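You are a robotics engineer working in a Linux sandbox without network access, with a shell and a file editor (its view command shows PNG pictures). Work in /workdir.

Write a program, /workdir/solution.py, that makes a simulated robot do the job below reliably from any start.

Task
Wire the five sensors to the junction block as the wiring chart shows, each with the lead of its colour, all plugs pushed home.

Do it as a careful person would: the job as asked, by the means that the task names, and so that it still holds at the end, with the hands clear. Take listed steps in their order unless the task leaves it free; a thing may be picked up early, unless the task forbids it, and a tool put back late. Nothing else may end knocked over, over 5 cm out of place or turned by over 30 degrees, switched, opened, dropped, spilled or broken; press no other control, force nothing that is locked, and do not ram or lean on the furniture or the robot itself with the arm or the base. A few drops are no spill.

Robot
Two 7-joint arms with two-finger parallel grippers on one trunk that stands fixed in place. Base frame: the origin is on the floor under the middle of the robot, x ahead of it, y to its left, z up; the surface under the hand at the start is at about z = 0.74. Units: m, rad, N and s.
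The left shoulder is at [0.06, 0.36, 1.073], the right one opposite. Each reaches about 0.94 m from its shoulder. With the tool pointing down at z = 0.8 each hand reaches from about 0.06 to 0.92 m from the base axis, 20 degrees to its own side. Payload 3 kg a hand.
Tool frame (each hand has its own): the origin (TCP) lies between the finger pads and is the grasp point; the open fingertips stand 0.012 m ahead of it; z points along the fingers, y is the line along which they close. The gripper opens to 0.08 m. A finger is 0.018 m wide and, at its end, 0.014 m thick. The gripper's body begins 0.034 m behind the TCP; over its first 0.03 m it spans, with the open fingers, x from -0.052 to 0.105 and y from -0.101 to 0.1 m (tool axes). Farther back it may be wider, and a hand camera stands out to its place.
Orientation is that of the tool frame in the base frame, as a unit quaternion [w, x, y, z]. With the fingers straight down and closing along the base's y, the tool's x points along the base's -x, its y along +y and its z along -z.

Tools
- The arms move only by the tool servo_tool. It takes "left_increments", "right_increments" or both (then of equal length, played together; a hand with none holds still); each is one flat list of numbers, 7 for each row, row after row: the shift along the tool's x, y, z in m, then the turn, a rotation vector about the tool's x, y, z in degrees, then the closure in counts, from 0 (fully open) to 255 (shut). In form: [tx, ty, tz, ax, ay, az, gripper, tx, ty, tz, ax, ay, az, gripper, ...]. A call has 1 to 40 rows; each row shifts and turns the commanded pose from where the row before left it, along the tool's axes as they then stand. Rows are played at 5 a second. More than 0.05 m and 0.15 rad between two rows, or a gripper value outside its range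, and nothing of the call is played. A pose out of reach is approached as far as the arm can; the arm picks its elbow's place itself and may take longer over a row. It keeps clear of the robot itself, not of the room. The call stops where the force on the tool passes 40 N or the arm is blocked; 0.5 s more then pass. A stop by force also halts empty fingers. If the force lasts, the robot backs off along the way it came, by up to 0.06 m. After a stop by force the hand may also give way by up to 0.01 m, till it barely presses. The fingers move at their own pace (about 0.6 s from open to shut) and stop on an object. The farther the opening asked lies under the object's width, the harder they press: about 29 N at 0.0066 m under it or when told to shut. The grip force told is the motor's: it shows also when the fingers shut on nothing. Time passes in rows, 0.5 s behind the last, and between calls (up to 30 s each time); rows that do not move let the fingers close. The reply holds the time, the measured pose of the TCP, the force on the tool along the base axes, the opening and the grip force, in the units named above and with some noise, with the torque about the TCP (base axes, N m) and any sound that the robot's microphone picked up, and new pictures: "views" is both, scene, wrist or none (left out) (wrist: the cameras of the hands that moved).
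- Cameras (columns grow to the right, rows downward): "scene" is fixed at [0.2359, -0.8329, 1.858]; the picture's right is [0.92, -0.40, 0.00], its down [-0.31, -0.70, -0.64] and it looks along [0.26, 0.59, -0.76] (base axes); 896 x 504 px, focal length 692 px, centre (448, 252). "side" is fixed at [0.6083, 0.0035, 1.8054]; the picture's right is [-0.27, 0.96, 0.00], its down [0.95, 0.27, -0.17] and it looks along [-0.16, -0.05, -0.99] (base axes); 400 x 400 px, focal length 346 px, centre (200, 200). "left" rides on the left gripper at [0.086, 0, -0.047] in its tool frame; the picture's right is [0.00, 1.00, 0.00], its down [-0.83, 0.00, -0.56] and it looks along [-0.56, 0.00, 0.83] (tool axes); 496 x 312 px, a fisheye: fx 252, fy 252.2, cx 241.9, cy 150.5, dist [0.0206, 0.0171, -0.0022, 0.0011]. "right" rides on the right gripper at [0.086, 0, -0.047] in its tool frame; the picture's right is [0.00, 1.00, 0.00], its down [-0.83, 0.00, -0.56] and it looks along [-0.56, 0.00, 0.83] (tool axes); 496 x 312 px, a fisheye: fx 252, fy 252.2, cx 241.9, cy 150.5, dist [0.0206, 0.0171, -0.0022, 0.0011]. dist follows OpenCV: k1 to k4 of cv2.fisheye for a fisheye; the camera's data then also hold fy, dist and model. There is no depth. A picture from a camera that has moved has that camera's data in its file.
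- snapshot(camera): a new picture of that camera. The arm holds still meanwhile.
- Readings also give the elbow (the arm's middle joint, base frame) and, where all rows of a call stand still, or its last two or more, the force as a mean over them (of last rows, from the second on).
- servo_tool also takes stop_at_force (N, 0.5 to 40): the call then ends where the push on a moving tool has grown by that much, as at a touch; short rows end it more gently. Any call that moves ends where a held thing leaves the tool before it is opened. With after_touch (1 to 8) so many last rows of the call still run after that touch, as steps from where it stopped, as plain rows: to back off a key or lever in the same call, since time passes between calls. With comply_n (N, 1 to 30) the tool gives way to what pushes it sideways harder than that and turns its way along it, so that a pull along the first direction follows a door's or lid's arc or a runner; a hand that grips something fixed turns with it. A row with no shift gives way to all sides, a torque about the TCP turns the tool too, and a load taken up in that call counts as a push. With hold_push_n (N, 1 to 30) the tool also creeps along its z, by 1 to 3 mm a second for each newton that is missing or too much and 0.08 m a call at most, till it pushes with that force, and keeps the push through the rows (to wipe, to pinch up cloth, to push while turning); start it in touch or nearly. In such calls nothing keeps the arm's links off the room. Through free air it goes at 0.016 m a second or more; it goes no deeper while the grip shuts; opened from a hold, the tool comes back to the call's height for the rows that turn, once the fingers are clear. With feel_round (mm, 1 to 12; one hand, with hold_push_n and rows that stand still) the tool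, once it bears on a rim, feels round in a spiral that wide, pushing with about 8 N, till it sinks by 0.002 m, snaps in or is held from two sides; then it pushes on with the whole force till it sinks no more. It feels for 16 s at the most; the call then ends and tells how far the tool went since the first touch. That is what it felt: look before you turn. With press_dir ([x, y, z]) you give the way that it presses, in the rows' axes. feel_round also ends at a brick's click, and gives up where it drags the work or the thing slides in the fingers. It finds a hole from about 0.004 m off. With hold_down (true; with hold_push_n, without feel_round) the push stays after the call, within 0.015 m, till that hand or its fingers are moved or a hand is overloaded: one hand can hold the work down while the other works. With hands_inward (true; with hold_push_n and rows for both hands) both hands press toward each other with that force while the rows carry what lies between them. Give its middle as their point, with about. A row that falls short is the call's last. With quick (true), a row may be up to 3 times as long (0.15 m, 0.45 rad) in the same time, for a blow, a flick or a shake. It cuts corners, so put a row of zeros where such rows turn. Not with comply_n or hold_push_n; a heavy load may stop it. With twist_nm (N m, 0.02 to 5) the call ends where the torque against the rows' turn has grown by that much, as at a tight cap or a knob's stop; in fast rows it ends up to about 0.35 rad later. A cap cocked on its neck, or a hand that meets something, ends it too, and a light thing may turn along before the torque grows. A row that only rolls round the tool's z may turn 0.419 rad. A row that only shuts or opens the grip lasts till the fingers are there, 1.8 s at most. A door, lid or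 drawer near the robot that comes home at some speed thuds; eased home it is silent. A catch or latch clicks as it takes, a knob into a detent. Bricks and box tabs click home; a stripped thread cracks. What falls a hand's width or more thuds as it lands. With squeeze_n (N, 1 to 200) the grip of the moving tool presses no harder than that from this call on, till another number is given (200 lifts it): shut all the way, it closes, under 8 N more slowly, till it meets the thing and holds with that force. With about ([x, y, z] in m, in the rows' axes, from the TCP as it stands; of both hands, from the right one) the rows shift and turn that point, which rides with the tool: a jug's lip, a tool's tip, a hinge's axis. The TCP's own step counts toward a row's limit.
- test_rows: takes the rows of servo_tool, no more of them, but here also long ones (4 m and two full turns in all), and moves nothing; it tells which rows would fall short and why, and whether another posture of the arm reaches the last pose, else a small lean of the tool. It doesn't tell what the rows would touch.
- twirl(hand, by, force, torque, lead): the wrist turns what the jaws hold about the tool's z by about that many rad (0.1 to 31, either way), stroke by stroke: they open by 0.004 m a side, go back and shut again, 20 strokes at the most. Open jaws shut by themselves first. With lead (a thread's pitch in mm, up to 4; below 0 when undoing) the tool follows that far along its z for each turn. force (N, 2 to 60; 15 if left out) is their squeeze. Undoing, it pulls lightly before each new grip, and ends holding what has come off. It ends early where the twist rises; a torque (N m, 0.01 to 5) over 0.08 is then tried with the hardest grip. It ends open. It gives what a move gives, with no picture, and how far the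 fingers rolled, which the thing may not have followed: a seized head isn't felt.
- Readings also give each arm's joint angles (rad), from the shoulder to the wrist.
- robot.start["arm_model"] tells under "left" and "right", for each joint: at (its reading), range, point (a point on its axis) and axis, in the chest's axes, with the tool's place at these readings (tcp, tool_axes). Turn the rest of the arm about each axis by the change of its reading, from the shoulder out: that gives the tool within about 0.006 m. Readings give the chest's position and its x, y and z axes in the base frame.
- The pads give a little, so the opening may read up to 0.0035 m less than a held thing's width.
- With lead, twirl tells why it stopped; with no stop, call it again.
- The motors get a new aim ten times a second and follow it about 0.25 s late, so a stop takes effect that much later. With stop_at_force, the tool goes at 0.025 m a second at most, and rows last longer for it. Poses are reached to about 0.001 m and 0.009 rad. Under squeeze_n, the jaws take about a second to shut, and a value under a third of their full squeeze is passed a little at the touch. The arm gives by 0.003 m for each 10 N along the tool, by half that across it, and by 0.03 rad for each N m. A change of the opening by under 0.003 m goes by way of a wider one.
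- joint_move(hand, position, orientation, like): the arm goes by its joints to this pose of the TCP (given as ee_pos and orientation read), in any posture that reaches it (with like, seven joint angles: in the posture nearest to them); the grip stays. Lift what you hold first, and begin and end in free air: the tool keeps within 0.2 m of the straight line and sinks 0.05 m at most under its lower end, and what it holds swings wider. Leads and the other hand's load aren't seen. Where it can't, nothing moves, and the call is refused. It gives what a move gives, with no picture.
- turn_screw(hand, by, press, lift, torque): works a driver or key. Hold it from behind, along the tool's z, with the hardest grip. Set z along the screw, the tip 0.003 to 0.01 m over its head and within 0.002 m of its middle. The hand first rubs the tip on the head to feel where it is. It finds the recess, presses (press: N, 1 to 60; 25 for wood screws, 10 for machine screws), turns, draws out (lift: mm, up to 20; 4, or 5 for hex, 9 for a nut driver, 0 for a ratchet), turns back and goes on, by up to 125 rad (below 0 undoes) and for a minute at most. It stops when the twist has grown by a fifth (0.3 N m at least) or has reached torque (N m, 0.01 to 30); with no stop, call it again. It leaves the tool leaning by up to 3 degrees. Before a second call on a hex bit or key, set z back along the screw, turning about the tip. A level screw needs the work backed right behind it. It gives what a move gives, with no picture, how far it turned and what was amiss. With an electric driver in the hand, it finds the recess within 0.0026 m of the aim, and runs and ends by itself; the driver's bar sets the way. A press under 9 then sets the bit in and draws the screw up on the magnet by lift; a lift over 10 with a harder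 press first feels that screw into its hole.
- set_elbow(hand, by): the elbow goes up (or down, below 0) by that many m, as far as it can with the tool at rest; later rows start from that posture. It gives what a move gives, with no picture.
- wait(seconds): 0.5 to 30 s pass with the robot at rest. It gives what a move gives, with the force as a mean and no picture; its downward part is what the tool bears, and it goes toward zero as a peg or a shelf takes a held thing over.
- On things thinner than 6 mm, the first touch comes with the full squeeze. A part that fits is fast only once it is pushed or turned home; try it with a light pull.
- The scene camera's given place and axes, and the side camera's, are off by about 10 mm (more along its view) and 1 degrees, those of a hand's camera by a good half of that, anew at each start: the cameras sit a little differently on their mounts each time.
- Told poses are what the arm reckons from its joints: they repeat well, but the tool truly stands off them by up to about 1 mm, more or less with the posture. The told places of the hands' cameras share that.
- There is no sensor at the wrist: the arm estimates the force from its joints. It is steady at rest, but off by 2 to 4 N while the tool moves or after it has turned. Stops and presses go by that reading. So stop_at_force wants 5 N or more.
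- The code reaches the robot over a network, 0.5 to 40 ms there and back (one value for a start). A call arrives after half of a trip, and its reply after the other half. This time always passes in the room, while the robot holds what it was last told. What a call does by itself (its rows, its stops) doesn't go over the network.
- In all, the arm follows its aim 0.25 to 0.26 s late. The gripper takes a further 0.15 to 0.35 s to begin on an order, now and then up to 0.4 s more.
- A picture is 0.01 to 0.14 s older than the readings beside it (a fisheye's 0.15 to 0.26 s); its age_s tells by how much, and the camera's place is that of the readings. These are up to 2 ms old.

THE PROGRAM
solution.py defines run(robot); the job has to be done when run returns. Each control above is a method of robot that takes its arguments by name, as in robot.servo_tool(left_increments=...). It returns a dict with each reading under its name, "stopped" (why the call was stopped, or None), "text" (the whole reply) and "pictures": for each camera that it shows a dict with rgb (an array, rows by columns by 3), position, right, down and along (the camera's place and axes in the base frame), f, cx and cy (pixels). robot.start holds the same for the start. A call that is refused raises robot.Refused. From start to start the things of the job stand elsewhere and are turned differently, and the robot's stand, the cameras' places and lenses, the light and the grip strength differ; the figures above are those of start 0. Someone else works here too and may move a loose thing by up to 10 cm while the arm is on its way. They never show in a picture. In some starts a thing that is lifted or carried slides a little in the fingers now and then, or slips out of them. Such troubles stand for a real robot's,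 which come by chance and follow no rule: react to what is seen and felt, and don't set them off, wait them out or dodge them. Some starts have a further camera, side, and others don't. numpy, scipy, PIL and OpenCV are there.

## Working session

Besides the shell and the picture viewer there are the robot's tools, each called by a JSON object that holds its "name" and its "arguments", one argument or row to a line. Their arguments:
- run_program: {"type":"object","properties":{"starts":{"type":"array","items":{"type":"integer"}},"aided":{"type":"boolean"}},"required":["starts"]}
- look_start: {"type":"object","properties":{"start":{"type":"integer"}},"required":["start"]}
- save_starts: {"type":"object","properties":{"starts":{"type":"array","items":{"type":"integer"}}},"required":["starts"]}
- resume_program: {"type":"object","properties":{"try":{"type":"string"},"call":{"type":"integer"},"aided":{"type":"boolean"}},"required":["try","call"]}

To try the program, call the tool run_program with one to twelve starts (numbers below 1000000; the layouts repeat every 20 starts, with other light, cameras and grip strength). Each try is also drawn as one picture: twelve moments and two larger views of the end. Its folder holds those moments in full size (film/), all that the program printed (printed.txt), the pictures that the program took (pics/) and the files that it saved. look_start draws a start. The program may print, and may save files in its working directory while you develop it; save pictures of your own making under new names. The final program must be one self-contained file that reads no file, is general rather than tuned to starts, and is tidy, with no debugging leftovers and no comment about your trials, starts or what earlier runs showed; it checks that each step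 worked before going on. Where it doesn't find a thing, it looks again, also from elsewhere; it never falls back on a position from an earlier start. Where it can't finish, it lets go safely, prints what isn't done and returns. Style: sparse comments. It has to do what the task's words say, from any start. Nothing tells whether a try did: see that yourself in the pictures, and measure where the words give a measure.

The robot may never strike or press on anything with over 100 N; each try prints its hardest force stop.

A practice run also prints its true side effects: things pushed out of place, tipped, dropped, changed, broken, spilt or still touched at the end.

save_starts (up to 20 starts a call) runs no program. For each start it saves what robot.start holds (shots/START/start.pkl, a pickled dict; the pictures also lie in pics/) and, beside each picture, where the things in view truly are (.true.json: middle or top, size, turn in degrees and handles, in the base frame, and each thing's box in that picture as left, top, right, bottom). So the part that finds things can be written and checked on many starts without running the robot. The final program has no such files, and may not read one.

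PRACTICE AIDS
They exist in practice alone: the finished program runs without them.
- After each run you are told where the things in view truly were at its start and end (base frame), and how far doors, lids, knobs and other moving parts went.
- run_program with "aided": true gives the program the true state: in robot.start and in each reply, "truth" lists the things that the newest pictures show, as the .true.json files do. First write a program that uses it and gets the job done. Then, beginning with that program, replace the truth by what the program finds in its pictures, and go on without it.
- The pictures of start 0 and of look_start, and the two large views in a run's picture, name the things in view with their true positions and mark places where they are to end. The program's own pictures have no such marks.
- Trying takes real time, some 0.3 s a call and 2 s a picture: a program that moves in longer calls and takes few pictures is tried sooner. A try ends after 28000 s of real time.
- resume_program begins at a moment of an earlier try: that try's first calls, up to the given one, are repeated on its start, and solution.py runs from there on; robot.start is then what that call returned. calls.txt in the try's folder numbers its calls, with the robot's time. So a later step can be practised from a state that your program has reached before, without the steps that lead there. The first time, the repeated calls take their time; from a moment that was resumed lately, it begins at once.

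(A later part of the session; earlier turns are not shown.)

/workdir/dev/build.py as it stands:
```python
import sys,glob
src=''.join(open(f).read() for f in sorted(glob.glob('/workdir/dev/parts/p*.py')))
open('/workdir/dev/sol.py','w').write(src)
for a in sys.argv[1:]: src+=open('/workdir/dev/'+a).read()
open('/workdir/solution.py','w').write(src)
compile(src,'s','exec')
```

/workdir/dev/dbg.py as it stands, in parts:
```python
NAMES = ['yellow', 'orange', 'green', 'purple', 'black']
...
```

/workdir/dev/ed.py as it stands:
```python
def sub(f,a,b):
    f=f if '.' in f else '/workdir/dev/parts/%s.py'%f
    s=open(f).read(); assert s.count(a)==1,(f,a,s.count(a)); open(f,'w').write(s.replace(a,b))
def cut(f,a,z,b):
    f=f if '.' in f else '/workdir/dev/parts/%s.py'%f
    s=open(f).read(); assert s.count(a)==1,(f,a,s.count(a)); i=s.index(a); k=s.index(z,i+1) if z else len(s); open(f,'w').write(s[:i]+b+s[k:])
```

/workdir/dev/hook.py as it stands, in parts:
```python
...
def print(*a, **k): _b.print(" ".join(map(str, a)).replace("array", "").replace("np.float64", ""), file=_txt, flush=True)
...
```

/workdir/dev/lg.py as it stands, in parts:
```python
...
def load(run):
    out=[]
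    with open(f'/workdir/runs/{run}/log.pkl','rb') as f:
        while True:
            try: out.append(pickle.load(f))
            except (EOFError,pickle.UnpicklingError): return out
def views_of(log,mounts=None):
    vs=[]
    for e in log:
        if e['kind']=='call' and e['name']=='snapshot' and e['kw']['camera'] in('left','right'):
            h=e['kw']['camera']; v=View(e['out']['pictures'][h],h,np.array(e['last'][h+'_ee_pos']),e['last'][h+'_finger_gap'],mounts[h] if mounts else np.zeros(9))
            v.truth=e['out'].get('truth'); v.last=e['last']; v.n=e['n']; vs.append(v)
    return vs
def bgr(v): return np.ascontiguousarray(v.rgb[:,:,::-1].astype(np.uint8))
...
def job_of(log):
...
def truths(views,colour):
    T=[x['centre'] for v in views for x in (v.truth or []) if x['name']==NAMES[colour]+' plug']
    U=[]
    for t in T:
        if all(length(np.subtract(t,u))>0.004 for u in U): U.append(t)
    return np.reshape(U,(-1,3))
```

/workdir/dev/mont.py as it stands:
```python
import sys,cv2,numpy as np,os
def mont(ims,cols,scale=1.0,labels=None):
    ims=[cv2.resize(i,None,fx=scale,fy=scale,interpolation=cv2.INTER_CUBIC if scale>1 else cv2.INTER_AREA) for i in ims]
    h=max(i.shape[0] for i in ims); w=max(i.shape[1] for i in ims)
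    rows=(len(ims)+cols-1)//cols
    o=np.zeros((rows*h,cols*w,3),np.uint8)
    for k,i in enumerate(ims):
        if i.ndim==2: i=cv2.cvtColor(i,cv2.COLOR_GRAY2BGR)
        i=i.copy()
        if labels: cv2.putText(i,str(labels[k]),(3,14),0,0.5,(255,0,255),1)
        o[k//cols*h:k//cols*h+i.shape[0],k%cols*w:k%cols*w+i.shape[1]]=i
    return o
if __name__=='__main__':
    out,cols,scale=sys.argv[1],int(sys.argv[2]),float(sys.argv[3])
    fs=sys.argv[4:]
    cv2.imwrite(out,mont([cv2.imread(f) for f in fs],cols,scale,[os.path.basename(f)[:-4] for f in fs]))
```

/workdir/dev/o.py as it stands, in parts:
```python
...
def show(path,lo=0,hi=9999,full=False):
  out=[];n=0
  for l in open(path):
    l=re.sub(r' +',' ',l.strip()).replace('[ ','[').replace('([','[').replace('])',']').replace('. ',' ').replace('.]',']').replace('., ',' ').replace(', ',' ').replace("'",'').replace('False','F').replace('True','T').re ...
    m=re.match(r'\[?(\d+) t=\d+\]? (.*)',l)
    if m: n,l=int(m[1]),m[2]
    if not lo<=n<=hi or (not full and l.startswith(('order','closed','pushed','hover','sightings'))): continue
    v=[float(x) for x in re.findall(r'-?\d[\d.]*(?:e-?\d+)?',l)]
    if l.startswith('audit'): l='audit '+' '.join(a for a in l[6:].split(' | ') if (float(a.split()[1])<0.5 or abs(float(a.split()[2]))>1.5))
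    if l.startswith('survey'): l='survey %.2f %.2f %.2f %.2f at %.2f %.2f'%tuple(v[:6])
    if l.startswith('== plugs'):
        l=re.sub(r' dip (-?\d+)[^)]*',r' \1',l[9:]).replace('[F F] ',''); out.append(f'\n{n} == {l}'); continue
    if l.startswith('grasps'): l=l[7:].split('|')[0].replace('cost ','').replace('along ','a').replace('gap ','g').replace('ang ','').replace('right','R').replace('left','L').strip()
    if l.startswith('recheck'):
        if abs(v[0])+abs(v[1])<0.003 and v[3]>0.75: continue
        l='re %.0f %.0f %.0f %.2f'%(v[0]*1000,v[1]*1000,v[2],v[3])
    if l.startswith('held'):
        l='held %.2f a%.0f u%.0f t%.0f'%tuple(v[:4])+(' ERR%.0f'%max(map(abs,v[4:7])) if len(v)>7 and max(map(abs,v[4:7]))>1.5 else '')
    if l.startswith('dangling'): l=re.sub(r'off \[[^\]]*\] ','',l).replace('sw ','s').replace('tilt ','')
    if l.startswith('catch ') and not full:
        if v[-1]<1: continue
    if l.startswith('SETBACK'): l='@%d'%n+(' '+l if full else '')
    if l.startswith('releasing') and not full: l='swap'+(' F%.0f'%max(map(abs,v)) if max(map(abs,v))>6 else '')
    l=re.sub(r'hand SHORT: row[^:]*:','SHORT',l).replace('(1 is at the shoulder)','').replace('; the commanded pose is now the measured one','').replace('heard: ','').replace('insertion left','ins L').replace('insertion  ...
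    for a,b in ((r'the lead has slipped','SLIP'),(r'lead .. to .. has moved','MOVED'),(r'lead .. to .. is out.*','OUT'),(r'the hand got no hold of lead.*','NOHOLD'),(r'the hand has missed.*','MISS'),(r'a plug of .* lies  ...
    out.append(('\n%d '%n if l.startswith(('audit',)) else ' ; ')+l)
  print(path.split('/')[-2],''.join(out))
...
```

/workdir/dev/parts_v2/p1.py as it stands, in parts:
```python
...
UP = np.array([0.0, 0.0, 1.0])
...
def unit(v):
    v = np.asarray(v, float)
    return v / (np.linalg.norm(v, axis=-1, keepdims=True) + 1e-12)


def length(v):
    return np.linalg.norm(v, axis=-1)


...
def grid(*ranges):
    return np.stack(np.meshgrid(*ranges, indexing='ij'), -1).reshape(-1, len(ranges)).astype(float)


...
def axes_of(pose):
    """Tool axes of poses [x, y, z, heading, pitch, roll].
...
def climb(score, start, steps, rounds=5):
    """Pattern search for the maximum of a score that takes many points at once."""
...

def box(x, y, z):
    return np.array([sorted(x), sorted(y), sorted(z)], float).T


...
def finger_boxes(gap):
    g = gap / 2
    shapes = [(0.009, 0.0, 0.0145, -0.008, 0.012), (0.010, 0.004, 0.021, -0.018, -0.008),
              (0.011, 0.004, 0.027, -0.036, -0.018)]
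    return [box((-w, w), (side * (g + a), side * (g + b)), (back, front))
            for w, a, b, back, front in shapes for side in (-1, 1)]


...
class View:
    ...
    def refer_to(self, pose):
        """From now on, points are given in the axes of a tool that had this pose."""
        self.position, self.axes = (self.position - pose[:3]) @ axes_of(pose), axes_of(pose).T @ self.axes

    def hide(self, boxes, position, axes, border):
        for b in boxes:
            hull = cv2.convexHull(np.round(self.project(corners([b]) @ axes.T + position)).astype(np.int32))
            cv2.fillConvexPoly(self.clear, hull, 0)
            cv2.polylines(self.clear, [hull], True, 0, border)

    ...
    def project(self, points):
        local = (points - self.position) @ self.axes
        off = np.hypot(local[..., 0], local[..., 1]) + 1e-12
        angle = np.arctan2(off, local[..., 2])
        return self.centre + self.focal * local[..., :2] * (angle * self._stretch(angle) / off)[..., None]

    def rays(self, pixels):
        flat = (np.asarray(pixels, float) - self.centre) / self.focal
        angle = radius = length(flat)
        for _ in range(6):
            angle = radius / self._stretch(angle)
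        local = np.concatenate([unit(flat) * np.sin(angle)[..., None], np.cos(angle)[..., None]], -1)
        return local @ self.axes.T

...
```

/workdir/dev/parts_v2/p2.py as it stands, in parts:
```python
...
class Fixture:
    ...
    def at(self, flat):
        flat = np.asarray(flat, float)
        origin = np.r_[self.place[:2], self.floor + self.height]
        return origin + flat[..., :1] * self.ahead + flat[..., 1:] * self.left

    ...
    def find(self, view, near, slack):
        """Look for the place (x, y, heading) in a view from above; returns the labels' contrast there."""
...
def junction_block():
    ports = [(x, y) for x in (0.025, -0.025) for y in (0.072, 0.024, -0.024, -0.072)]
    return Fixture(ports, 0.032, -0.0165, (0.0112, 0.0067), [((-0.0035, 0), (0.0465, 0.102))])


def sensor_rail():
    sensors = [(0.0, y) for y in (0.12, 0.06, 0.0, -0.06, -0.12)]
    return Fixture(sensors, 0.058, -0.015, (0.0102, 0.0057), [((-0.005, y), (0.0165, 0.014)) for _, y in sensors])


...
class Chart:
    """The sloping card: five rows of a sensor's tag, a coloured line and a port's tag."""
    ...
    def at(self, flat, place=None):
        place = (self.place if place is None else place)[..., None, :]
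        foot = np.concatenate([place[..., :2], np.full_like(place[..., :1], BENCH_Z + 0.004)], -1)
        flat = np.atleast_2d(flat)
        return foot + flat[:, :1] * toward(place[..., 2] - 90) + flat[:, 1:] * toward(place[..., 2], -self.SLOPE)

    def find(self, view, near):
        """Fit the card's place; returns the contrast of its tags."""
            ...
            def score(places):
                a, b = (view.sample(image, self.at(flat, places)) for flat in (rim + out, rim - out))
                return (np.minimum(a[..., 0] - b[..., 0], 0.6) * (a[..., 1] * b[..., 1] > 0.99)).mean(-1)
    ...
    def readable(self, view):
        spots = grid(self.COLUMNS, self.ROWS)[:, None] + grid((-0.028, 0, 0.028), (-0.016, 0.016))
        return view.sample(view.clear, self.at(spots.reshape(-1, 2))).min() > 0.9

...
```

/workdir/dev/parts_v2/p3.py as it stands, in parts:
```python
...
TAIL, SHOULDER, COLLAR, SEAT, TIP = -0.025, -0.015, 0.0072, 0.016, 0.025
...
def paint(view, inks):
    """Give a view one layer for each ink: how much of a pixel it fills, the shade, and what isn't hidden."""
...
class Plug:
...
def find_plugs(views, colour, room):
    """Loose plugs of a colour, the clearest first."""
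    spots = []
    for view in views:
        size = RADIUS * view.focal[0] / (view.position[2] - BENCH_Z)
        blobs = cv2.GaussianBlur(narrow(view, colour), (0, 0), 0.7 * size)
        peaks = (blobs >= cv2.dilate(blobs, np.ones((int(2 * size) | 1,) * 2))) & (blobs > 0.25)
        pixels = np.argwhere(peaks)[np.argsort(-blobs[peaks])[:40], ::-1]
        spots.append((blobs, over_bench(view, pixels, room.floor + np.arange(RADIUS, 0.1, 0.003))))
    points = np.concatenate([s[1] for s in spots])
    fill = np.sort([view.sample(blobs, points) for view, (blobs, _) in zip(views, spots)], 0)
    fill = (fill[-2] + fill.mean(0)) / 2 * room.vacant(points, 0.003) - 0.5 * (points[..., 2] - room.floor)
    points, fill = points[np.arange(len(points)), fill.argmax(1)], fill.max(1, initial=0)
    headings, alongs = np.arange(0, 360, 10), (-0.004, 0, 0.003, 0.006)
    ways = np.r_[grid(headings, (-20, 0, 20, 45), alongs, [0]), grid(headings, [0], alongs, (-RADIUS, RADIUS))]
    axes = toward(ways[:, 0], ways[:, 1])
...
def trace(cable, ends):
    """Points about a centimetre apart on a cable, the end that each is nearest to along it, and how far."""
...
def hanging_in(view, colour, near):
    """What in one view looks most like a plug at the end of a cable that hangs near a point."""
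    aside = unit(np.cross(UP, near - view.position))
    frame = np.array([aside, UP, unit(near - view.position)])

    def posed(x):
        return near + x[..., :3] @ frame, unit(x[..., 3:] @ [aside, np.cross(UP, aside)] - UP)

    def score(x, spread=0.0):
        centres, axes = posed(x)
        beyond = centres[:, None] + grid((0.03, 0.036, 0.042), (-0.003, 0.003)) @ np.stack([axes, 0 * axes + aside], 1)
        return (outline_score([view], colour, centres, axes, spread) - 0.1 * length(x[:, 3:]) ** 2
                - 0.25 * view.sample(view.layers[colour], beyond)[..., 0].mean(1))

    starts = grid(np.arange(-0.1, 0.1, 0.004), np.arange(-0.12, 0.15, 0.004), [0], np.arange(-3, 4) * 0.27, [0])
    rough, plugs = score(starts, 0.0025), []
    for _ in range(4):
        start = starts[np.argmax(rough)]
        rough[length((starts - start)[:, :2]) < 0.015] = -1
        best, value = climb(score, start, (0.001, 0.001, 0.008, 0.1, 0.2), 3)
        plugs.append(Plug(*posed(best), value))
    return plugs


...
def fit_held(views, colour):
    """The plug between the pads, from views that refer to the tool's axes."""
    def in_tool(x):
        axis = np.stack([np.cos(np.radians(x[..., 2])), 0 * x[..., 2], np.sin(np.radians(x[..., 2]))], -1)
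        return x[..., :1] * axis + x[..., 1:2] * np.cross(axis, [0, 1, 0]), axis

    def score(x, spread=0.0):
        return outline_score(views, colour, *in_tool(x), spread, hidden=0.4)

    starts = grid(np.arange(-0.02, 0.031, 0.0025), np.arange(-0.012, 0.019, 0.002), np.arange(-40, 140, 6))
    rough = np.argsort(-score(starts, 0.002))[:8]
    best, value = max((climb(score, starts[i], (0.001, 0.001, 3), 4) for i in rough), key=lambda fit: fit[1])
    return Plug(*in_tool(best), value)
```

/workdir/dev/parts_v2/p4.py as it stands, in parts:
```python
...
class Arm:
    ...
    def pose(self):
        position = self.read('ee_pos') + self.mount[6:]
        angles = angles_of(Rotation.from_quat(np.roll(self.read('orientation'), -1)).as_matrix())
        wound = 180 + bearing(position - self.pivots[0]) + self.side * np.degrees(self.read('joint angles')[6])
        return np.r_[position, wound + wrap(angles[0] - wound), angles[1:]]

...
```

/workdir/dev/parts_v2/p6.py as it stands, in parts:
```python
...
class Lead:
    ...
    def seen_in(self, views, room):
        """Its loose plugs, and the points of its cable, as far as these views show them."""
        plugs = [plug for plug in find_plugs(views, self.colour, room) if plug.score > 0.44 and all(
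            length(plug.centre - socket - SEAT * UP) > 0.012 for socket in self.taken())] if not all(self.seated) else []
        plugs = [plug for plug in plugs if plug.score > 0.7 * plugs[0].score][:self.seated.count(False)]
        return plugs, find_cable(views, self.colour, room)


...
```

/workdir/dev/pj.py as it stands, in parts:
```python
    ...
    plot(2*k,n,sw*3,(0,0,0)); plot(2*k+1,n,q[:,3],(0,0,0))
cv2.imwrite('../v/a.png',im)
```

View /workdir/v/a.png

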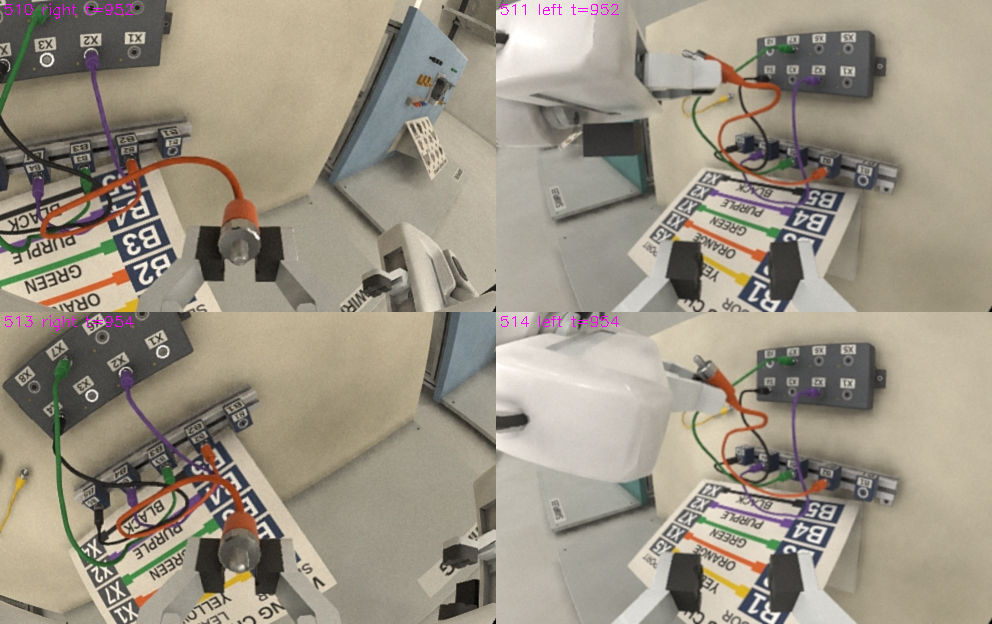

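```bash
cd /workdir/dev && cat > t6.py <<'E'
from lg import *
import time
def held_views(log,j,V,e):
    vs=[paint(v,j.inks) for v in V if v.n<=e['n']][-4:]
    arm=[a for a in j.arms.values() if a.hand==vs[0].hand][0]
    for k,v in enumerate(vs):
        j.drive.reading.update(v.last)
        if k%2: v.hide(finger_boxes(arm.gap), arm.pose[:3], axes_of(arm.pose), 3)
        v.refer_to(arm.pose)
    T=(truths(vs[-1:],e['colour'])-arm.pose[:3])@axes_of(arm.pose)
    return vs,T
if __name__=='__main__':
 for run in sys.argv[1:]:
  log=load(run); j=job_of(log)
  for e in log:
    if e['kind']=='held':
        V=views_of([x for x in log if e['n']-6<x.get('n',0)<=e['n']],j.mounts)
        vs,T=held_views(log,j,V,e); t0=time.time()
        h=fit_held(vs,e['colour'])
        err=(h.centre-T[np.argmin(length(T))])*1000 if len(T) else np.zeros(3)
        print(e['n'],NAMES[e['colour']][0],'%.2f->%.2f a%.0f u%.0f t%.0f'%(e['score'],h.score,-1000 * h.centre @ h.axis, 1000 * h.centre @ np.cross(h.axis, [0, 1, 0]), np.degrees(np.arctan2(h.axis[2], h.axis[0]))),err.round(1),end=' | ')
  print()
E
cat > e.py <<'E'
from ed import *
sub('p3','''    rough = np.argsort(-score(starts, 0.002))[:8]
    best, value = max((climb(score, starts[i], (0.001, 0.001, 3), 4) for i in rough), key=lambda fit: fit[1])
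''','''    starts = peaks(starts, score(starts, 0.002), [0.004, 0.003, 10], 10)
    best, value = max((climb(score, start, (0.001, 0.001, 3), 4) for start in starts), key=lambda fit: fit[1])
''')
sub('p3','''    rough, plugs = score(starts, 0.0025), []
    for _ in range(4):
        start = starts[np.argmax(rough)]
        rough[length((starts - start)[:, :2]) < 0.015] = -1
        best, value = climb(score, start, (0.001, 0.001, 0.008, 0.1, 0.2), 3)
        plugs.append(Plug(*posed(best), value))
    return plugs
''','''    starts = peaks(starts, score(starts, 0.0025), [0.015, 0.015, np.inf, np.inf, np.inf], 4)
    fits = [climb(score, start, (0.001, 0.001, 0.008, 0.1, 0.2), 3) for start in starts]
    return [Plug(*posed(best), value) for best, value in fits]
''')
sub('p1','''def box(x, y, z):''','''def peaks(points, values, spacing, count):
    """So many points with the highest values, no two within this spacing of each other."""
    found = []
    for _ in range(count):
        found.append(points[np.argmax(values)])
        values = np.where(length((points - found[-1]) / spacing) < 1, -np.inf, values)
    return found


def box(x, y, z):''')
sub('p3','''        peaks = (blobs >= cv2.dilate(blobs, np.ones((int(2 * size) | 1,) * 2))) & (blobs > 0.25)
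        pixels = np.argwhere(peaks)[np.argsort(-blobs[peaks])[:40], ::-1]''','''        tops = (blobs >= cv2.dilate(blobs, np.ones((int(2 * size) | 1,) * 2))) & (blobs > 0.25)
        pixels = np.argwhere(tops)[np.argsort(-blobs[tops])[:40], ::-1]''')
E
python3 e.py && python3 build.py hook.py dbg.py && python3 t6.py 017_start16 017_start9 017_start0
```

```text
85 p 0.41->0.41 a-9 u7 t44 [ 0.6 -0.1 -0.3] | 100 p 0.45->0.45 a-8 u9 t43 [ 0.8 -0.3  0.4] | 180 b 0.60->0.60 a-7 u9 t43 [ 1.  -0.9  0.5] | 195 b 0.57->0.57 a-9 u11 t43 [0.9 0.5 0.6] | 248 g 0.48->0.48 a-10 u9 t42 [ 0.8 -0.1 -0.3] | 263 g 0.47->0.47 a-9 u10 t44 [ 0.9  0.2 -0.3] | 499 o 0.48->0.48 a-9 u8 t43 [ 0.7 -0.4  0.9] | 514 o 0.25->0.25 a-16 u7 t60 [-7.2 -0.5  9.3] | 544 o 0.46->0.46 a-8 u8 t42 [0.2 0.5 0.5] | 559 o 0.46->0.46 a-9 u9 t46 [ 0.4 -0.1  0.5] | 613 y 0.47->0.47 a-9 u9 t46 [ 0.7 -0.  -0.2] | 628 y 0.49->0.49 a-7 u10 t41 [ 0.1 -0.4  0.5] | 
87 p 0.47->0.47 a-9 u8 t43 [ 0.3 -0.4  0.6] | 102 p 0.46->0.46 a-9 u9 t45 [1.6 0.  0.6] | 156 b 0.56->0.56 a-10 u10 t43 [1.3 0.4 1.1] | 171 b 0.52->0.52 a-5 u13 t34 [ 0.8 -0.3 -0.1] | 202 b 0.46->0.46 a-7 u8 t40 [ 1.5 -0.1  0.9] | 217 b 0.47->0.47 a-9 u5 t51 [ 0.9 -0.4  0.5] | 270 g 0.49->0.49 a-11 u9 t42 [ 0.5 -0.4  0.1] | 285 g 0.48->0.48 a-7 u10 t41 [ 0.7 -0.1  0.5] | 338 o 0.52->0.52 a-8 u9 t44 [ 1.  -0.1  0.5] | 353 o 0.51->0.51 a-7 u10 t47 [ 0.2 -0.3 -0. ] | 420 y 0.54->0.54 a-9 u8 t47 [ 0.5 -0.5  0.8] | 435 y 0.49->0.49 a-8 u10 t41 [ 0.9 -0.3  0.1] | 
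86 p 0.55->0.55 a-9 u9 t47 [ 0.8  0.3 -0.4] | 101 p 0.57->0.57 a-7 u12 t44 [0.2 0.  0.1] | 169 b 0.55->0.55 a-8 u8 t46 [ 0.1 -0.1  0.7] | 184 b 0.60->0.60 a-10 u9 t48 [-0.5 -0.   0.4] | 263 g 0.54->0.54 a-8 u9 t44 [-0.5  0.5 -0.2] | 278 g 0.50->0.50 a-6 u8 t45 [-0.   0.8 -0.6] | 334 o 0.61->0.61 a-2 u16 t24 [ 0.3 -0.2  0.4] | 364 o 0.51->0.51 a-8 u8 t49 [-0.3  0.3 -0.3] | 379 o 0.57->0.57 a-8 u9 t42 [0.  0.5 0.7] | 463 y 0.52->0.52 a-4 u9 t43 [0.8 0.  0.1] | 478 y 0.56->0.56 a-7 u11 t44 [ 0.4 -0.6 -0.1] | 
```

```bash
cd /workdir/dev && cat jj.py; python3 jj.py 017_start16 436-514 | cut -c1-220 | awk 'NR%1==0' | tail -75
```

```text
from lg import *
log=load(sys.argv[1]); j=job_of(log); want=[tuple(map(int,a.split('-'))) for a in sys.argv[2:]]
for e in log:
    if e['kind']=='call' and e['name']!='snapshot' and any(w[0]<=e['n']<=w[-1] for w in want):
        for a in j.arms.values():
            if a.hand+'_increments' in e['kw'] or e['kw'].get('hand')==a.hand:
                a.reading=e["out"]; p=a.pose; q,r=a.postures(p)
                print(e['n'],a.hand[0],p[:3].round(3),p[3:].round(),a.read('joint angles').round(1),'own',q[0].round(1),'F',a.read('force').round(),'%.1f'%(a.gap*1000))
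436 l [0.526 0.286 0.793] [179.   0.   0.] [-0.1  0.4  0.2  2.5 -0.2  0.3  0.3] own [0.2 0.4 0.  2.5 0.  0.3 0.1] F [ 1. -2.  2.] 17.5
438 l [0.526 0.287 0.771] [178.   0.   0.] [-0.   0.4  0.2  2.5 -0.2  0.3  0.3] own [0.2 0.4 0.  2.5 0.  0.3 0.1] F [ 1. -3.  3.] 17.5
439 l [0.525 0.287 0.753] [178.   0.   0.] [-0.   0.5  0.1  2.4 -0.2  0.2  0.3] own [0.2 0.5 0.  2.4 0.  0.2 0.1] F [0. 0. 1.] 17.5
440 l [0.525 0.287 0.753] [178.   0.   0.] [-0.   0.5  0.1  2.4 -0.2  0.2  0.3] own [0.2 0.5 0.  2.4 0.  0.2 0.1] F [-0.  0.  1.] 2.7
441 l [0.526 0.287 0.793] [178.   0.   0.] [-0.1  0.4  0.2  2.5 -0.2  0.3  0.3] own [0.2 0.4 0.  2.5 0.  0.3 0.1] F [-0.  1. -0.] 2.7
442 l [0.543 0.18  1.34 ] [126. -15.   0.] [ 0.1 -0.2  0.2  1.7  0.2  1.5 -0.7] own [ 0.3 -0.2  0.   1.7  0.2  1.5 -0.7] F [-1.  2. -4.] 2.7
443 r [0.487 0.056 1.224] [220. -20.  -0.] [ 0.1 -0.1  0.6  1.9  0.1  1.   0. ] own [ 0.8 -0.1 -0.   1.9 -0.   1.   0.1] F [3. 2. 2.] 79.6
446 r [0.587 0.014 1.224] [275. -20.  -0.] [ 0.   0.2  0.6  1.5  0.2  1.3 -1.1] own [ 0.5  0.2  0.   1.5  0.3  1.3 -1.2] F [4. 2. 5.] 79.6
449 r [0.555 0.103 1.203] [250. -48.  -0.] [ 0.1  0.   0.6  1.9  0.7  0.5 -1. ] own [ 0.6  0.   0.1  1.9  0.8  0.5 -1.1] F [ 2. -1.  3.] 79.6
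450 r [0.566 0.131 1.203] [250. -48.  -0.] [ 0.1  0.1  0.6  1.9  0.6  0.5 -0.9] own [ 0.7  0.1  0.1  1.8  0.7  0.5 -1. ] F [2. 0. 3.] 79.6
452 r [0.566 0.131 1.203] [250. -48.  -0.] [ 0.1  0.1  0.6  1.9  0.6  0.5 -0.9] own [ 0.7  0.1  0.1  1.8  0.7  0.5 -1. ] F [2. 0. 3.] 2.7
453 r [0.566 0.131 1.203] [250. -48.  -0.] [ 0.1  0.1  0.6  1.9  0.6  0.5 -0.9] own [ 0.7  0.1  0.1  1.8  0.7  0.5 -1. ] F [2. 0. 4.] 19.5
454 r [0.566 0.131 1.203] [250. -48.  -0.] [ 0.1  0.1  0.6  1.9  0.6  0.5 -0.9] own [ 0.7  0.1  0.1  1.8  0.7  0.5 -1. ] F [2. 0. 4.] 79.6
455 r [0.542 0.065 1.203] [250. -48.  -0.] [ 0.1 -0.1  0.6  2.   0.9  0.6 -1.2] own [ 0.6 -0.1  0.1  2.1  0.8  0.5 -1.1] F [2. 0. 6.] 79.6
456 r [0.487 0.055 1.225] [220. -20.  -0.] [-0.1 -0.2  0.9  1.9  0.1  1.  -0. ] own [ 0.8 -0.1 -0.   1.9 -0.   1.   0.1] F [4. 2. 3.] 79.6
459 r [0.587 0.013 1.224] [275. -20.  -0.] [-0.2  0.2  0.8  1.5  0.1  1.3 -1.1] own [ 0.5  0.2  0.   1.5  0.3  1.3 -1.2] F [4. 2. 6.] 79.6
462 r [0.557 0.106 1.162] [250. -48.   2.] [-0.1  0.1  0.9  2.   0.7  0.4 -1.1] own [ 0.7  0.1  0.1  2.   0.9  0.4 -1.2] F [1. 1. 3.] 79.6
463 r [0.568 0.134 1.163] [250. -48.   2.] [ 0.   0.2  0.8  1.9  0.5  0.3 -0.9] own [ 0.7  0.2  0.1  1.9  0.8  0.4 -1.1] F [3. 0. 4.] 79.6
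465 r [0.568 0.134 1.163] [250. -48.   2.] [ 0.   0.2  0.8  1.9  0.5  0.3 -0.9] own [ 0.7  0.2  0.1  1.9  0.8  0.4 -1.1] F [2. 0. 4.] 12.9
466 r [ 0.543 -0.181  1.338] [235. -15.  -1.] [-0.5 -0.3  0.6  1.7  0.3  1.5 -0.8] own [ 0.3 -0.2  0.   1.7  0.2  1.5 -0.7] F [ 8.  3. -8.] 12.5
466 l [ 0.571 -0.118  1.141] [115. -47.  -0.] [ 0.4  0.2  0.4  2.   0.7  0.3 -1. ] own [ 0.7  0.2  0.1  2.   0.8  0.4 -1. ] F [-4. -2.  8.] 2.7
467 l [ 0.57  -0.121  1.146] [115. -47.  -0.] [ 0.4  0.2  0.4  2.   0.7  0.3 -1. ] own [ 0.7  0.2  0.1  1.9  0.8  0.3 -1. ] F [-1.  0. -2.] 19.9
468 l [ 0.57  -0.121  1.146] [115. -47.  -0.] [ 0.4  0.2  0.4  2.   0.7  0.3 -1. ] own [ 0.7  0.2  0.1  1.9  0.8  0.3 -1. ] F [-1.  1. -2.] 80.0
469 l [ 0.543 -0.053  1.135] [115. -46.  -0.] [ 0.3 -0.   0.4  2.2  0.9  0.4 -1.2] own [ 0.6 -0.   0.1  2.2  0.9  0.4 -1.2] F [-1.  2. -2.] 80.0
470 l [ 0.489 -0.055  1.197] [140. -20.  -0.] [ 0.2 -0.1  0.5  2.   0.   0.9  0.1] own [ 0.8 -0.1 -0.   2.  -0.   0.9  0.1] F [-2.  0. -2.] 80.0
473 l [ 0.589 -0.013  1.197] [ 86. -20.   0.] [ 0.1  0.2  0.4  1.6  0.2  1.2 -1.2] own [ 0.5  0.2  0.   1.6  0.3  1.2 -1.2] F [-2.  1. -2.] 80.0
476 l [ 0.571 -0.038  1.233] [96. -8.  0.] [ 0.3  0.3  0.4  1.4 -0.   1.4 -0.8] own [ 0.6  0.2  0.   1.4  0.1  1.4 -0.8] F [-1.  3. -2.] 80.0
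479 l [ 0.501 -0.088  1.234] [151.  -8.  -0.] [ 0.4  0.2  0.4  1.5 -0.1  1.4  0.3] own [ 0.8  0.1 -0.   1.5 -0.   1.4  0.3] F [ 0.  2. -0.] 80.0
480 l [0.552 0.681 1.049] [180.  -0.   0.] [-0.2  0.1 -0.4  2.   0.1  1.1 -0.6] own [-0.6  0.1  0.   2.   0.   1.1 -0.6] F [ 0. -0. -0.] 80.0
481 l [ 0.491 -0.082  1.231] [155.  -8.  -0.] [ 0.4  0.1  0.4  1.6 -0.1  1.4  0.4] own [ 0.8  0.1 -0.   1.6 -0.1  1.3  0.4] F [-1.  1. -2.] 80.0
483 l [ 0.485 -0.056  1.197] [140. -20.   0.] [ 0.4 -0.1  0.4  2.   0.   0.9  0.1] own [ 0.8 -0.1 -0.   2.  -0.   0.9  0.1] F [-2.  2. -2.] 80.0
486 l [ 0.585 -0.014  1.198] [ 85. -20.  -0.] [ 0.3  0.2  0.3  1.6  0.3  1.2 -1.2] own [ 0.5  0.2  0.   1.6  0.3  1.2 -1.2] F [-2.  2. -3.] 80.0
489 l [ 0.521 -0.139  0.948] [110. -48.   7.] [ 0.3  0.5  0.6  2.   1.4  0.2 -1.8] own [ 0.4  0.4  0.5  2.   1.5  0.2 -1.8] F [-3.  1. -4.] 80.0
490 l [ 0.531 -0.168  0.948] [110. -48.   7.] [ 0.4  0.5  0.5  1.9  1.3  0.2 -1.7] own [ 0.4  0.5  0.5  1.9  1.3  0.2 -1.7] F [-2.  1. -3.] 80.0
492 l [ 0.531 -0.168  0.948] [110. -48.   7.] [ 0.4  0.5  0.5  1.9  1.3  0.2 -1.7] own [ 0.4  0.5  0.5  1.9  1.3  0.2 -1.7] F [-2.  1. -3.] 12.9
493 r [ 0.55  -0.04   1.086] [180.  18. -45.] [-0.3  0.2  0.7  2.   0.8  1.2 -0.1] own [ 0.2  0.1  0.1  2.   0.9  1.3 -0.1] F [2. 3. 2.] 12.5
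493 l [0.483 0.059 1.018] [165. -10.  32.] [ 0.2 -0.1  0.4  2.4  0.9  0.7 -0.4] own [ 0.5 -0.1  0.1  2.4  0.9  0.7 -0.3] F [-1.  2. -1.] 12.9
494 l [0.483 0.059 1.018] [165. -10.  32.] [ 0.2 -0.1  0.4  2.4  0.9  0.7 -0.4] own [ 0.5 -0.1  0.1  2.4  0.9  0.7 -0.3] F [-2.  1. -1.] 12.9
497 l [0.482 0.059 1.018] [198. -10.  24.] [ 0.1 -0.2  0.6  2.5  0.5  0.3  0.5] own [ 0.6 -0.2  0.   2.6  0.3  0.3  0.7] F [-1. -1.  0.] 12.9
500 r [ 0.456 -0.031  1.01 ] [210. -20.  -0.] [-0.3 -0.2  1.   2.5  0.3  0.4 -0. ] own [ 0.7 -0.1 -0.   2.5 -0.1  0.4  0.3] F [2. 1. 6.] 12.5
500 l [0.58  0.117 0.978] [120. -47.   0.] [ 0.1  0.1  0.3  2.3  1.5  0.4 -2. ] own [ 0.2  0.1  0.2  2.3  1.6  0.4 -2. ] F [-4.  1. -2.] 12.9
501 l [0.609 0.065 0.853] [120. -47.   0.] [ 0.2  0.5  0.3  2.1  1.9  0.3 -2.4] own [-0.6  1.   1.2  2.2  0.9 -0.3 -1.9] F [-2.  2. -4.] 12.9
502 l [0.609 0.066 0.834] [120. -47.   0.] [ 0.2  0.5  0.3  2.   1.9  0.3 -2.5] own [-0.6  1.   1.1  2.2  0.7 -0.3 -1.8] F [-0.  1.  1.] 12.9
504 l [0.608 0.067 0.822] [120. -48.   0.] [ 0.2  0.6  0.3  2.   2.   0.4 -2.5] own [-0.6  1.1  1.1  2.2  0.6 -0.3 -1.7] F [ 1. -1.  0.] 12.9
505 l [0.608 0.067 0.822] [120. -47.  -0.] [ 0.2  0.6  0.3  2.   2.   0.3 -2.5] own [-0.5  1.1  1.1  2.2  0.6 -0.3 -1.7] F [ 1. -2.  1.] 12.9
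506 l [0.608 0.067 0.822] [120. -47.  -0.] [ 0.2  0.6  0.3  2.   2.   0.3 -2.5] own [-0.5  1.1  1.1  2.2  0.6 -0.3 -1.7] F [-0. -2.  0.] 25.7
507 l [0.579 0.117 0.928] [120. -47.  -0.] [ 0.2  0.2  0.3  2.3  1.7  0.4 -2.2] own [ 0.1  0.2  0.3  2.3  1.7  0.4 -2.2] F [-1.  0. -0.] 25.7
508 r [0.483 0.059 1.02 ] [194.  -9. -32.] [-0.2  0.1  0.9  2.2  0.7  0.5 -0. ] own [ 0.6  0.1  0.1  2.2  0.8  0.6 -0.1] F [3. 1. 2.] 12.5
508 l [0.549 0.16  1.084] [180.  18.  45.] [ 0.   0.1  0.1  2.   0.8  1.4 -0.3] own [ 0.   0.1  0.1  2.   0.8  1.4 -0.3] F [ 2. -2.  2.] 25.7
509 r [0.483 0.059 1.02 ] [194.  -9. -32.] [-0.2  0.1  0.9  2.2  0.7  0.5 -0. ] own [ 0.6  0.1  0.1  2.2  0.8  0.6 -0.1] F [3. 1. 2.] 12.5
512 r [0.483 0.059 1.02 ] [162.  -9. -24.] [ 0.   0.1  0.7  2.3 -0.   0.3  1.1] own [0.8 0.1 0.  2.3 0.1 0.3 1.1] F [3. 1. 1.] 12.5
```

```bash
cd /workdir/dev && cat > t.py <<'E'
from lg import *
def stray(cable,piece):
    near=cable[length((cable-piece.centre)[:,:2])<0.022]-piece.centre
    along,aside=near@piece.axis,near@unit(np.cross(UP,piece.axis))
    A=np.vander(along,3)
    return np.std(aside-A@np.linalg.lstsq(A,aside,rcond=None)[0])
for run in sys.argv[1:]:
    log=load(run); j=job_of(log)
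    import re
    for l in open(f'/workdir/runs/{run}/out.txt'):
        m=re.match(r'(\d+) t=\d+ == plugs (\w+)',l)
        if not m: continue
        n=int(m[1]); lead=j.leads[NAMES.index(m[2])]
        vs=[paint(v,j.inks) for v in views_of([x for x in log if n-6<x.get('n',0)<=n],j.mounts)][-3:]
        lead.plugs,lead.cable=lead.seen_in(vs,j.room)
        if not lead.plugs: continue
        pts,end,reach=trace(lead.cable,[p.at(TAIL) for p in lead.plugs])
        for e in range(len(lead.plugs)):
            o=[]
            for i in np.argsort(reach):
                if end[i]!=e or reach[i]>0.12: continue
                near = lead.cable[length(lead.cable - pts[i]) < 0.011]
                piece = Plug(near.mean(0), np.linalg.svd(near - near.mean(0))[2][0])
                o.append('%.0f:%.1f'%(reach[i]*1000,1000*stray(lead.cable,piece)))
            print(n,m[2],e,*o)
E
python3 t.py 017_start16 017_start0 | cut -c1-200
```

```text
47 purple 0 9:2.7 10:1.2 16:2.8 19:0.7 24:3.0 28:0.8 32:3.7 33:3.3 38:4.8 41:0.9 51:0.9 59:0.9 69:0.7 77:0.6 88:0.6 98:0.6 109:0.5 119:0.5
47 purple 1 10:2.8 12:0.8 15:2.9 17:0.7 19:3.0 27:0.6 29:3.3 32:3.2 36:3.5 40:0.6 48:0.6 55:0.6 66:0.7 75:0.7 85:0.7 94:0.8 103:0.9 112:0.8
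115 black 0 8:3.7 10:2.6 14:3.9 17:0.6 20:3.9 24:3.9 28:0.4 29:4.3 33:4.5 37:7.2 38:0.5 48:0.6 57:0.6 66:0.7 76:0.7 85:0.8 98:0.8 109:0.8
115 black 1 10:3.8 11:3.8 14:1.2 15:4.1 17:3.9 19:4.0 25:0.4 28:4.1 30:5.2 33:5.4 35:4.2 35:0.5 44:0.5 54:5.6 64:2.8 74:0.4 79:5.5 83:0.7 89:5.8 92:0.7 95:5.9 95:3.7 96:4.7 101:0.7 103:3.7 104:0.8 105
210 green 0 9:3.1 12:0.7 15:3.2 17:3.3 18:5.7 21:0.6 24:3.4 28:0.6 30:3.6 32:4.1 34:4.5 41:0.6 49:0.6 57:0.5 68:0.4 77:0.4 85:0.5 96:0.5 105:0.5 114:0.5
210 green 1 9:2.9 9:1.4 13:3.3 16:0.7 16:3.1 24:3.1 24:0.5 26:3.1 32:5.6 32:3.6 33:0.5 42:0.5 52:0.5 62:0.4 72:0.5 80:0.5 90:0.6 106:0.6 117:0.7
278 orange 0 8:5.0 10:7.2 11:4.9 15:4.1 16:7.0 23:2.9 27:7.8 31:3.1 40:3.9 40:4.0 46:4.5 50:5.1 54:5.2 58:6.2 63:6.3 68:7.8 70:5.8 76:0.4 78:0.5 84:0.6 85:0.5 94:0.5 98:4.3 104:0.6 106:6.0 113:0.8 115
278 orange 1 9:7.7 9:6.2 11:9.6 14:7.9 17:7.6 19:8.2 25:7.4 26:8.8 26:6.2 30:6.8 34:6.2 34:6.5 35:7.1 38:5.4 42:6.1
574 yellow 0 8:1.1 9:3.1 15:3.1 19:3.2 23:3.3 24:0.5 31:3.5 33:0.4 33:3.4 36:5.2 43:0.4 56:0.4 65:0.5 74:0.7 82:0.7 93:0.9 102:0.9 111:0.9 119:0.9
574 yellow 1 9:1.3 15:3.3 16:3.4 20:0.8 24:3.5 31:0.5 31:3.6 32:4.1 39:7.1 43:0.5 51:0.6 66:0.7 74:0.7 82:0.7 94:0.6 104:0.5 112:0.5
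46 purple 0 9:2.4 12:0.9 12:3.4 17:2.9 20:0.5 26:3.3 27:3.1 28:0.5 32:3.2 35:6.6 38:0.5 47:0.4 56:0.4 67:0.4 75:0.4 84:0.4 94:0.4 103:0.5 114:0.4
46 purple 1 8:1.6 9:2.3 13:2.6 16:0.7 17:2.6 24:0.5 26:2.9 29:3.2 32:0.5 32:5.6 40:7.5 40:0.5 49:0.4 58:0.3 66:0.4 74:0.4 83:0.4 91:0.4 99:0.4 108:0.5 118:0.5
116 black 0 9:2.6 9:3.7 15:1.1 18:4.0 18:3.9 24:4.1 24:0.5 26:4.2 31:0.7 33:5.8 35:5.4 35:7.1 40:0.9 49:1.0 62:1.1 67:1.1 74:1.1 83:1.1 91:1.0 99:0.8 108:0.7 117:0.8
116 black 1 9:2.6 11:3.6 12:3.9 16:1.0 19:3.7 21:3.7 25:0.5 28:4.0 32:5.2 33:0.5 35:7.8 35:4.8 38:7.1 42:0.5 50:0.5 59:0.5 69:0.5 78:0.5 87:0.5 96:0.6 106:0.6 115:0.6
199 green 0 8:2.8 8:1.7 14:3.1 15:3.1 15:0.8 21:3.2 24:3.3 25:0.6 31:3.5 32:3.5 33:0.6 38:5.9 39:6.0 43:0.5 51:0.5 62:0.4 70:0.5 78:0.4 88:0.6 97:0.7 107:0.8 115:0.8
199 green 1 9:1.8 9:3.1 14:3.4 15:3.2 18:0.8 23:3.3 24:3.4 26:0.5 32:3.6 33:4.1 35:0.5 37:5.1 39:5.7 43:0.5 52:0.5 60:0.4 69:0.5 77:0.5 86:0.5 94:0.5 103:0.6 112:0.7
294 orange 0 9:1.7 14:3.2 16:3.2 17:0.6 25:3.3 26:0.6 31:3.5 34:3.6 34:0.6 40:6.7 44:0.6 53:0.6 62:0.9 71:0.8 79:0.7 87:0.8 97:0.8 107:0.6 116:0.6
294 orange 1 9:1.5 10:3.1 15:0.7 16:3.3 19:3.3 24:0.5 25:3.4 31:4.1 33:0.5 33:6.8 36:4.2 36:6.8 42:0.5 51:0.6 60:0.8 68:0.8 79:0.8 89:0.8 98:0.6 106:0.6 116:0.6
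309 orange 0 9:1.7 9:3.1 14:3.4 16:3.3 17:0.8 23:3.5 26:0.5 27:3.6 32:4.9 34:5.9 35:0.5 37:5.1 44:0.6 53:0.6 61:0.6 69:0.7 77:0.7 86:0.6 94:0.6 103:0.5 112:0.6
309 orange 1 9:2.8 10:1.4 14:3.2 16:3.1 17:0.7 24:3.3 26:0.6 27:3.3 33:4.0 34:0.6 34:4.9 34:6.6 43:0.6 52:0.6 60:0.7 69:0.7 79:0.8 88:0.8 97:0.8 106:0.8 116:0.7
395 yellow 0 9:2.4 10:1.2 15:2.9 20:0.6 24:3.1 28:0.5 32:3.6 33:3.8 36:0.4 39:5.2 45:0.3 54:0.4 62:0.3 70:0.4 78:0.4 87:0.3 95:0.4 103:0.6 112:0.8 119:1.0
395 yellow 1 9:2.8 13:3.2 15:0.7 16:3.7 18:3.7 23:0.6 26:7.2 29:6.3 31:0.5 34:7.8 34:6.4 39:0.4 48:0.3 56:0.3 67:0.3 76:0.4 86:0.4 95:0.6 105:0.6 113:0.6
```

```bash
cd /workdir/dev && cat > t.py <<'E'
from lg import *
ims=[];lab=[]
for run in sys.argv[1:]:
    log=load(run); j=job_of(log)
    V=views_of([x for x in log if x.get('n',0)<8]); v1=views_of([x for x in log if x.get('n',0)<8],j.mounts)[1]
    b=junction_block(); r=sensor_rail(); c=Chart()
    x=b.find(V[0],[0.6,0,0],0.25); y=r.find(V[1],np.r_[b.at([0.16, 0])[:2], b.place[2]], 0.08); z=c.find(V[1],np.r_[r.at([0.1, 0])[:2], r.place[2]])
    print(run,'%.2f %.2f %.2f'%(x,y,z),j.chart.readable(v1),j.chart.place-j.block.place,'false %.2f %.2f'%(junction_block().find(V[0],[0.55,0.35,0],0.1),sensor_rail().find(V[1],np.r_[b.at([0.3, 0])[:2], b.place[2]], 0.08)))
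    im=bgr(v1)
    for p in v1.project(j.chart.at(grid(Chart.COLUMNS,Chart.ROWS))): cv2.circle(im,tuple(p.round().astype(int)),2,(0,0,255),-1)
    ims.append(im); lab.append(run)
cv2.imwrite('../v/a.png',mont(ims,3,0.8,lab))
E
python3 t.py 017_start16 017_start0 017_start5 017_start9 016_start3 014_start1 013_start2 007_start11 007_start19 | cut -c1-200
```

```text
017_start16 0.51 0.58 0.38 False [ 0.2259 -0.1021  9.0347] false 0.13 0.31
017_start0 0.56 0.64 0.56 False [ 0.2465 -0.0851  1.9997] false 0.09 0.36
017_start5 0.58 0.56 0.25 True [  0.2184  -0.0854 -13.9562] false 0.03 0.37
017_start9 0.51 0.52 0.52 False [  0.2297   0.0837 -10.6999] false 0.13 0.29
016_start3 0.58 0.51 0.39 True [  0.2648  -0.0954 -15.0694] false 0.08 0.27
014_start1 0.58 0.56 0.53 True [ 0.2405 -0.0672 -7.6429] false 0.07 0.29
013_start2 0.60 0.70 0.38 False [ 0.2734 -0.0652 -2.9128] false 0.05 0.29Traceback (most recent call last):
  File "/workdir/dev/t.py", line 4, in <module>
    log=load(run); j=job_of(log)
                     ~~~~~~^^^^^
  File "/workdir/dev/lg.py", line 34, in job_of
    j=Job(R); c=[x for x in log if x['kind']=='cal'][0]
                ~~~~~~~~~~~~~~~~~~~~~~~~~~~~~~~~~~~~^^^
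IndexError: list index out of range
```

View /workdir/v/a.png

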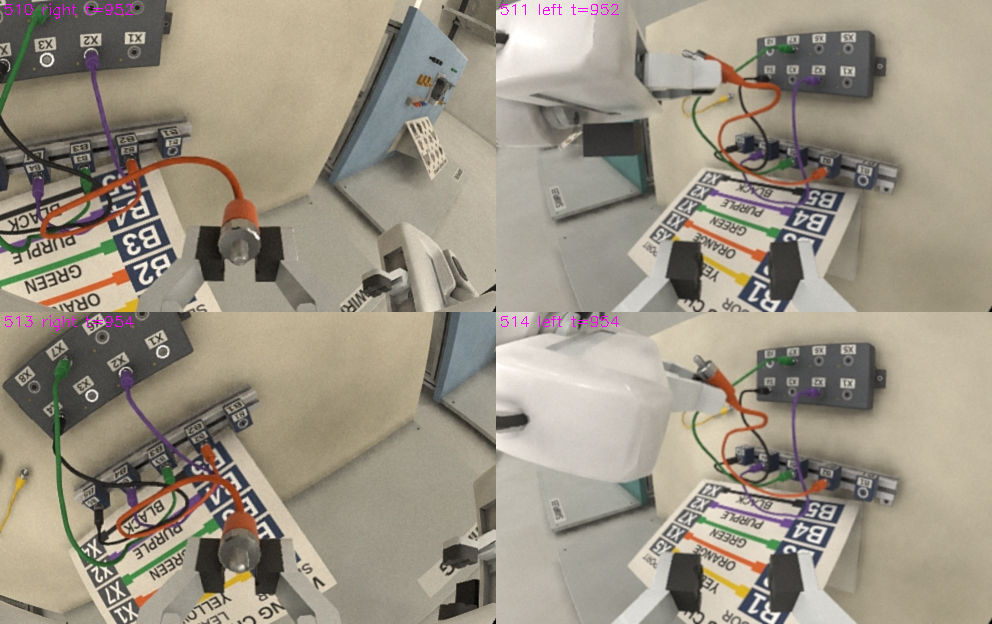

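```bash
cd /workdir/dev && python3 t.py 017_start16 017_start0 017_start5 017_start9 016_start3 013_start2 >/dev/null
```

```text
(no output)
```

View /workdir/v/a.png

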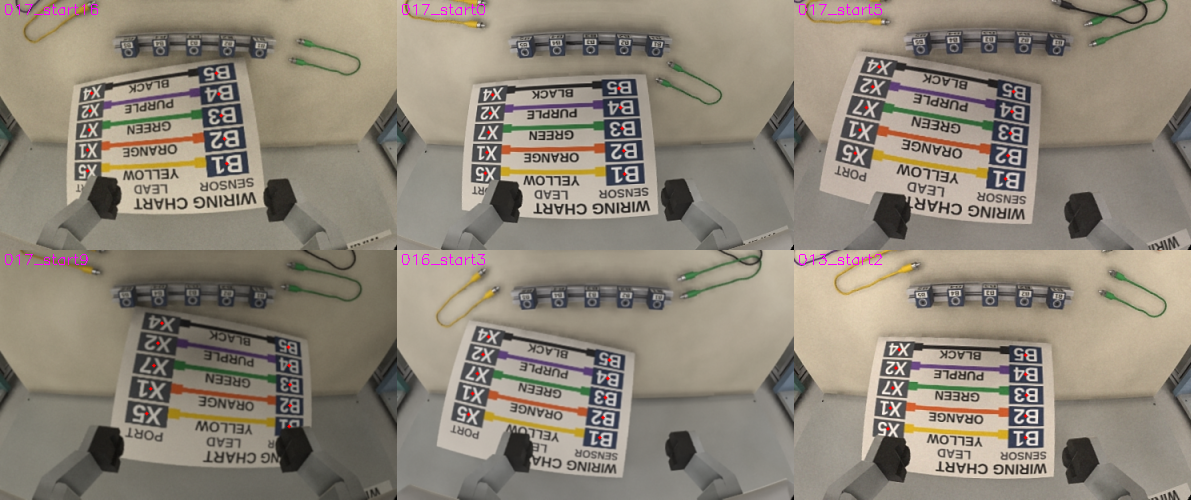

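```bash
cd /workdir/dev && cat > t.py <<'E'
from lg import *
log=load('017_start16'); j=job_of(log)
v=views_of([x for x in log if x.get('n',0)==292],j.mounts)[0]
r=v.rays([[135,157],[230,162],[322,165]]); print(v.position+r*((0.74-v.position[2])/r[:,2:]))
ims=[cv2.imread(f) for f in sorted(glob.glob('/workdir/runs/017_start5/film/*'))[-1:]]+[cv2.imread(f) for f in sorted(glob.glob('/workdir/runs/017_start16/film/*'))[-1:]]
print(sorted(glob.glob('/workdir/runs/017_start5/film/*'))[-3:],[i.shape for i in ims])
cv2.imwrite('../v/a.png',mont(ims,2,0.8,['5','16']))
E
python3 t.py
```

```text
[[0.9145 0.6457 0.74  ]
 [0.5763 0.6385 0.74  ]
 [0.2508 0.6262 0.74  ]]
['/workdir/runs/017_start5/film/09_675s.png', '/workdir/runs/017_start5/film/10_836s.png', '/workdir/runs/017_start5/film/11_911s.png'] [(400, 640, 3), (400, 640, 3)]
```

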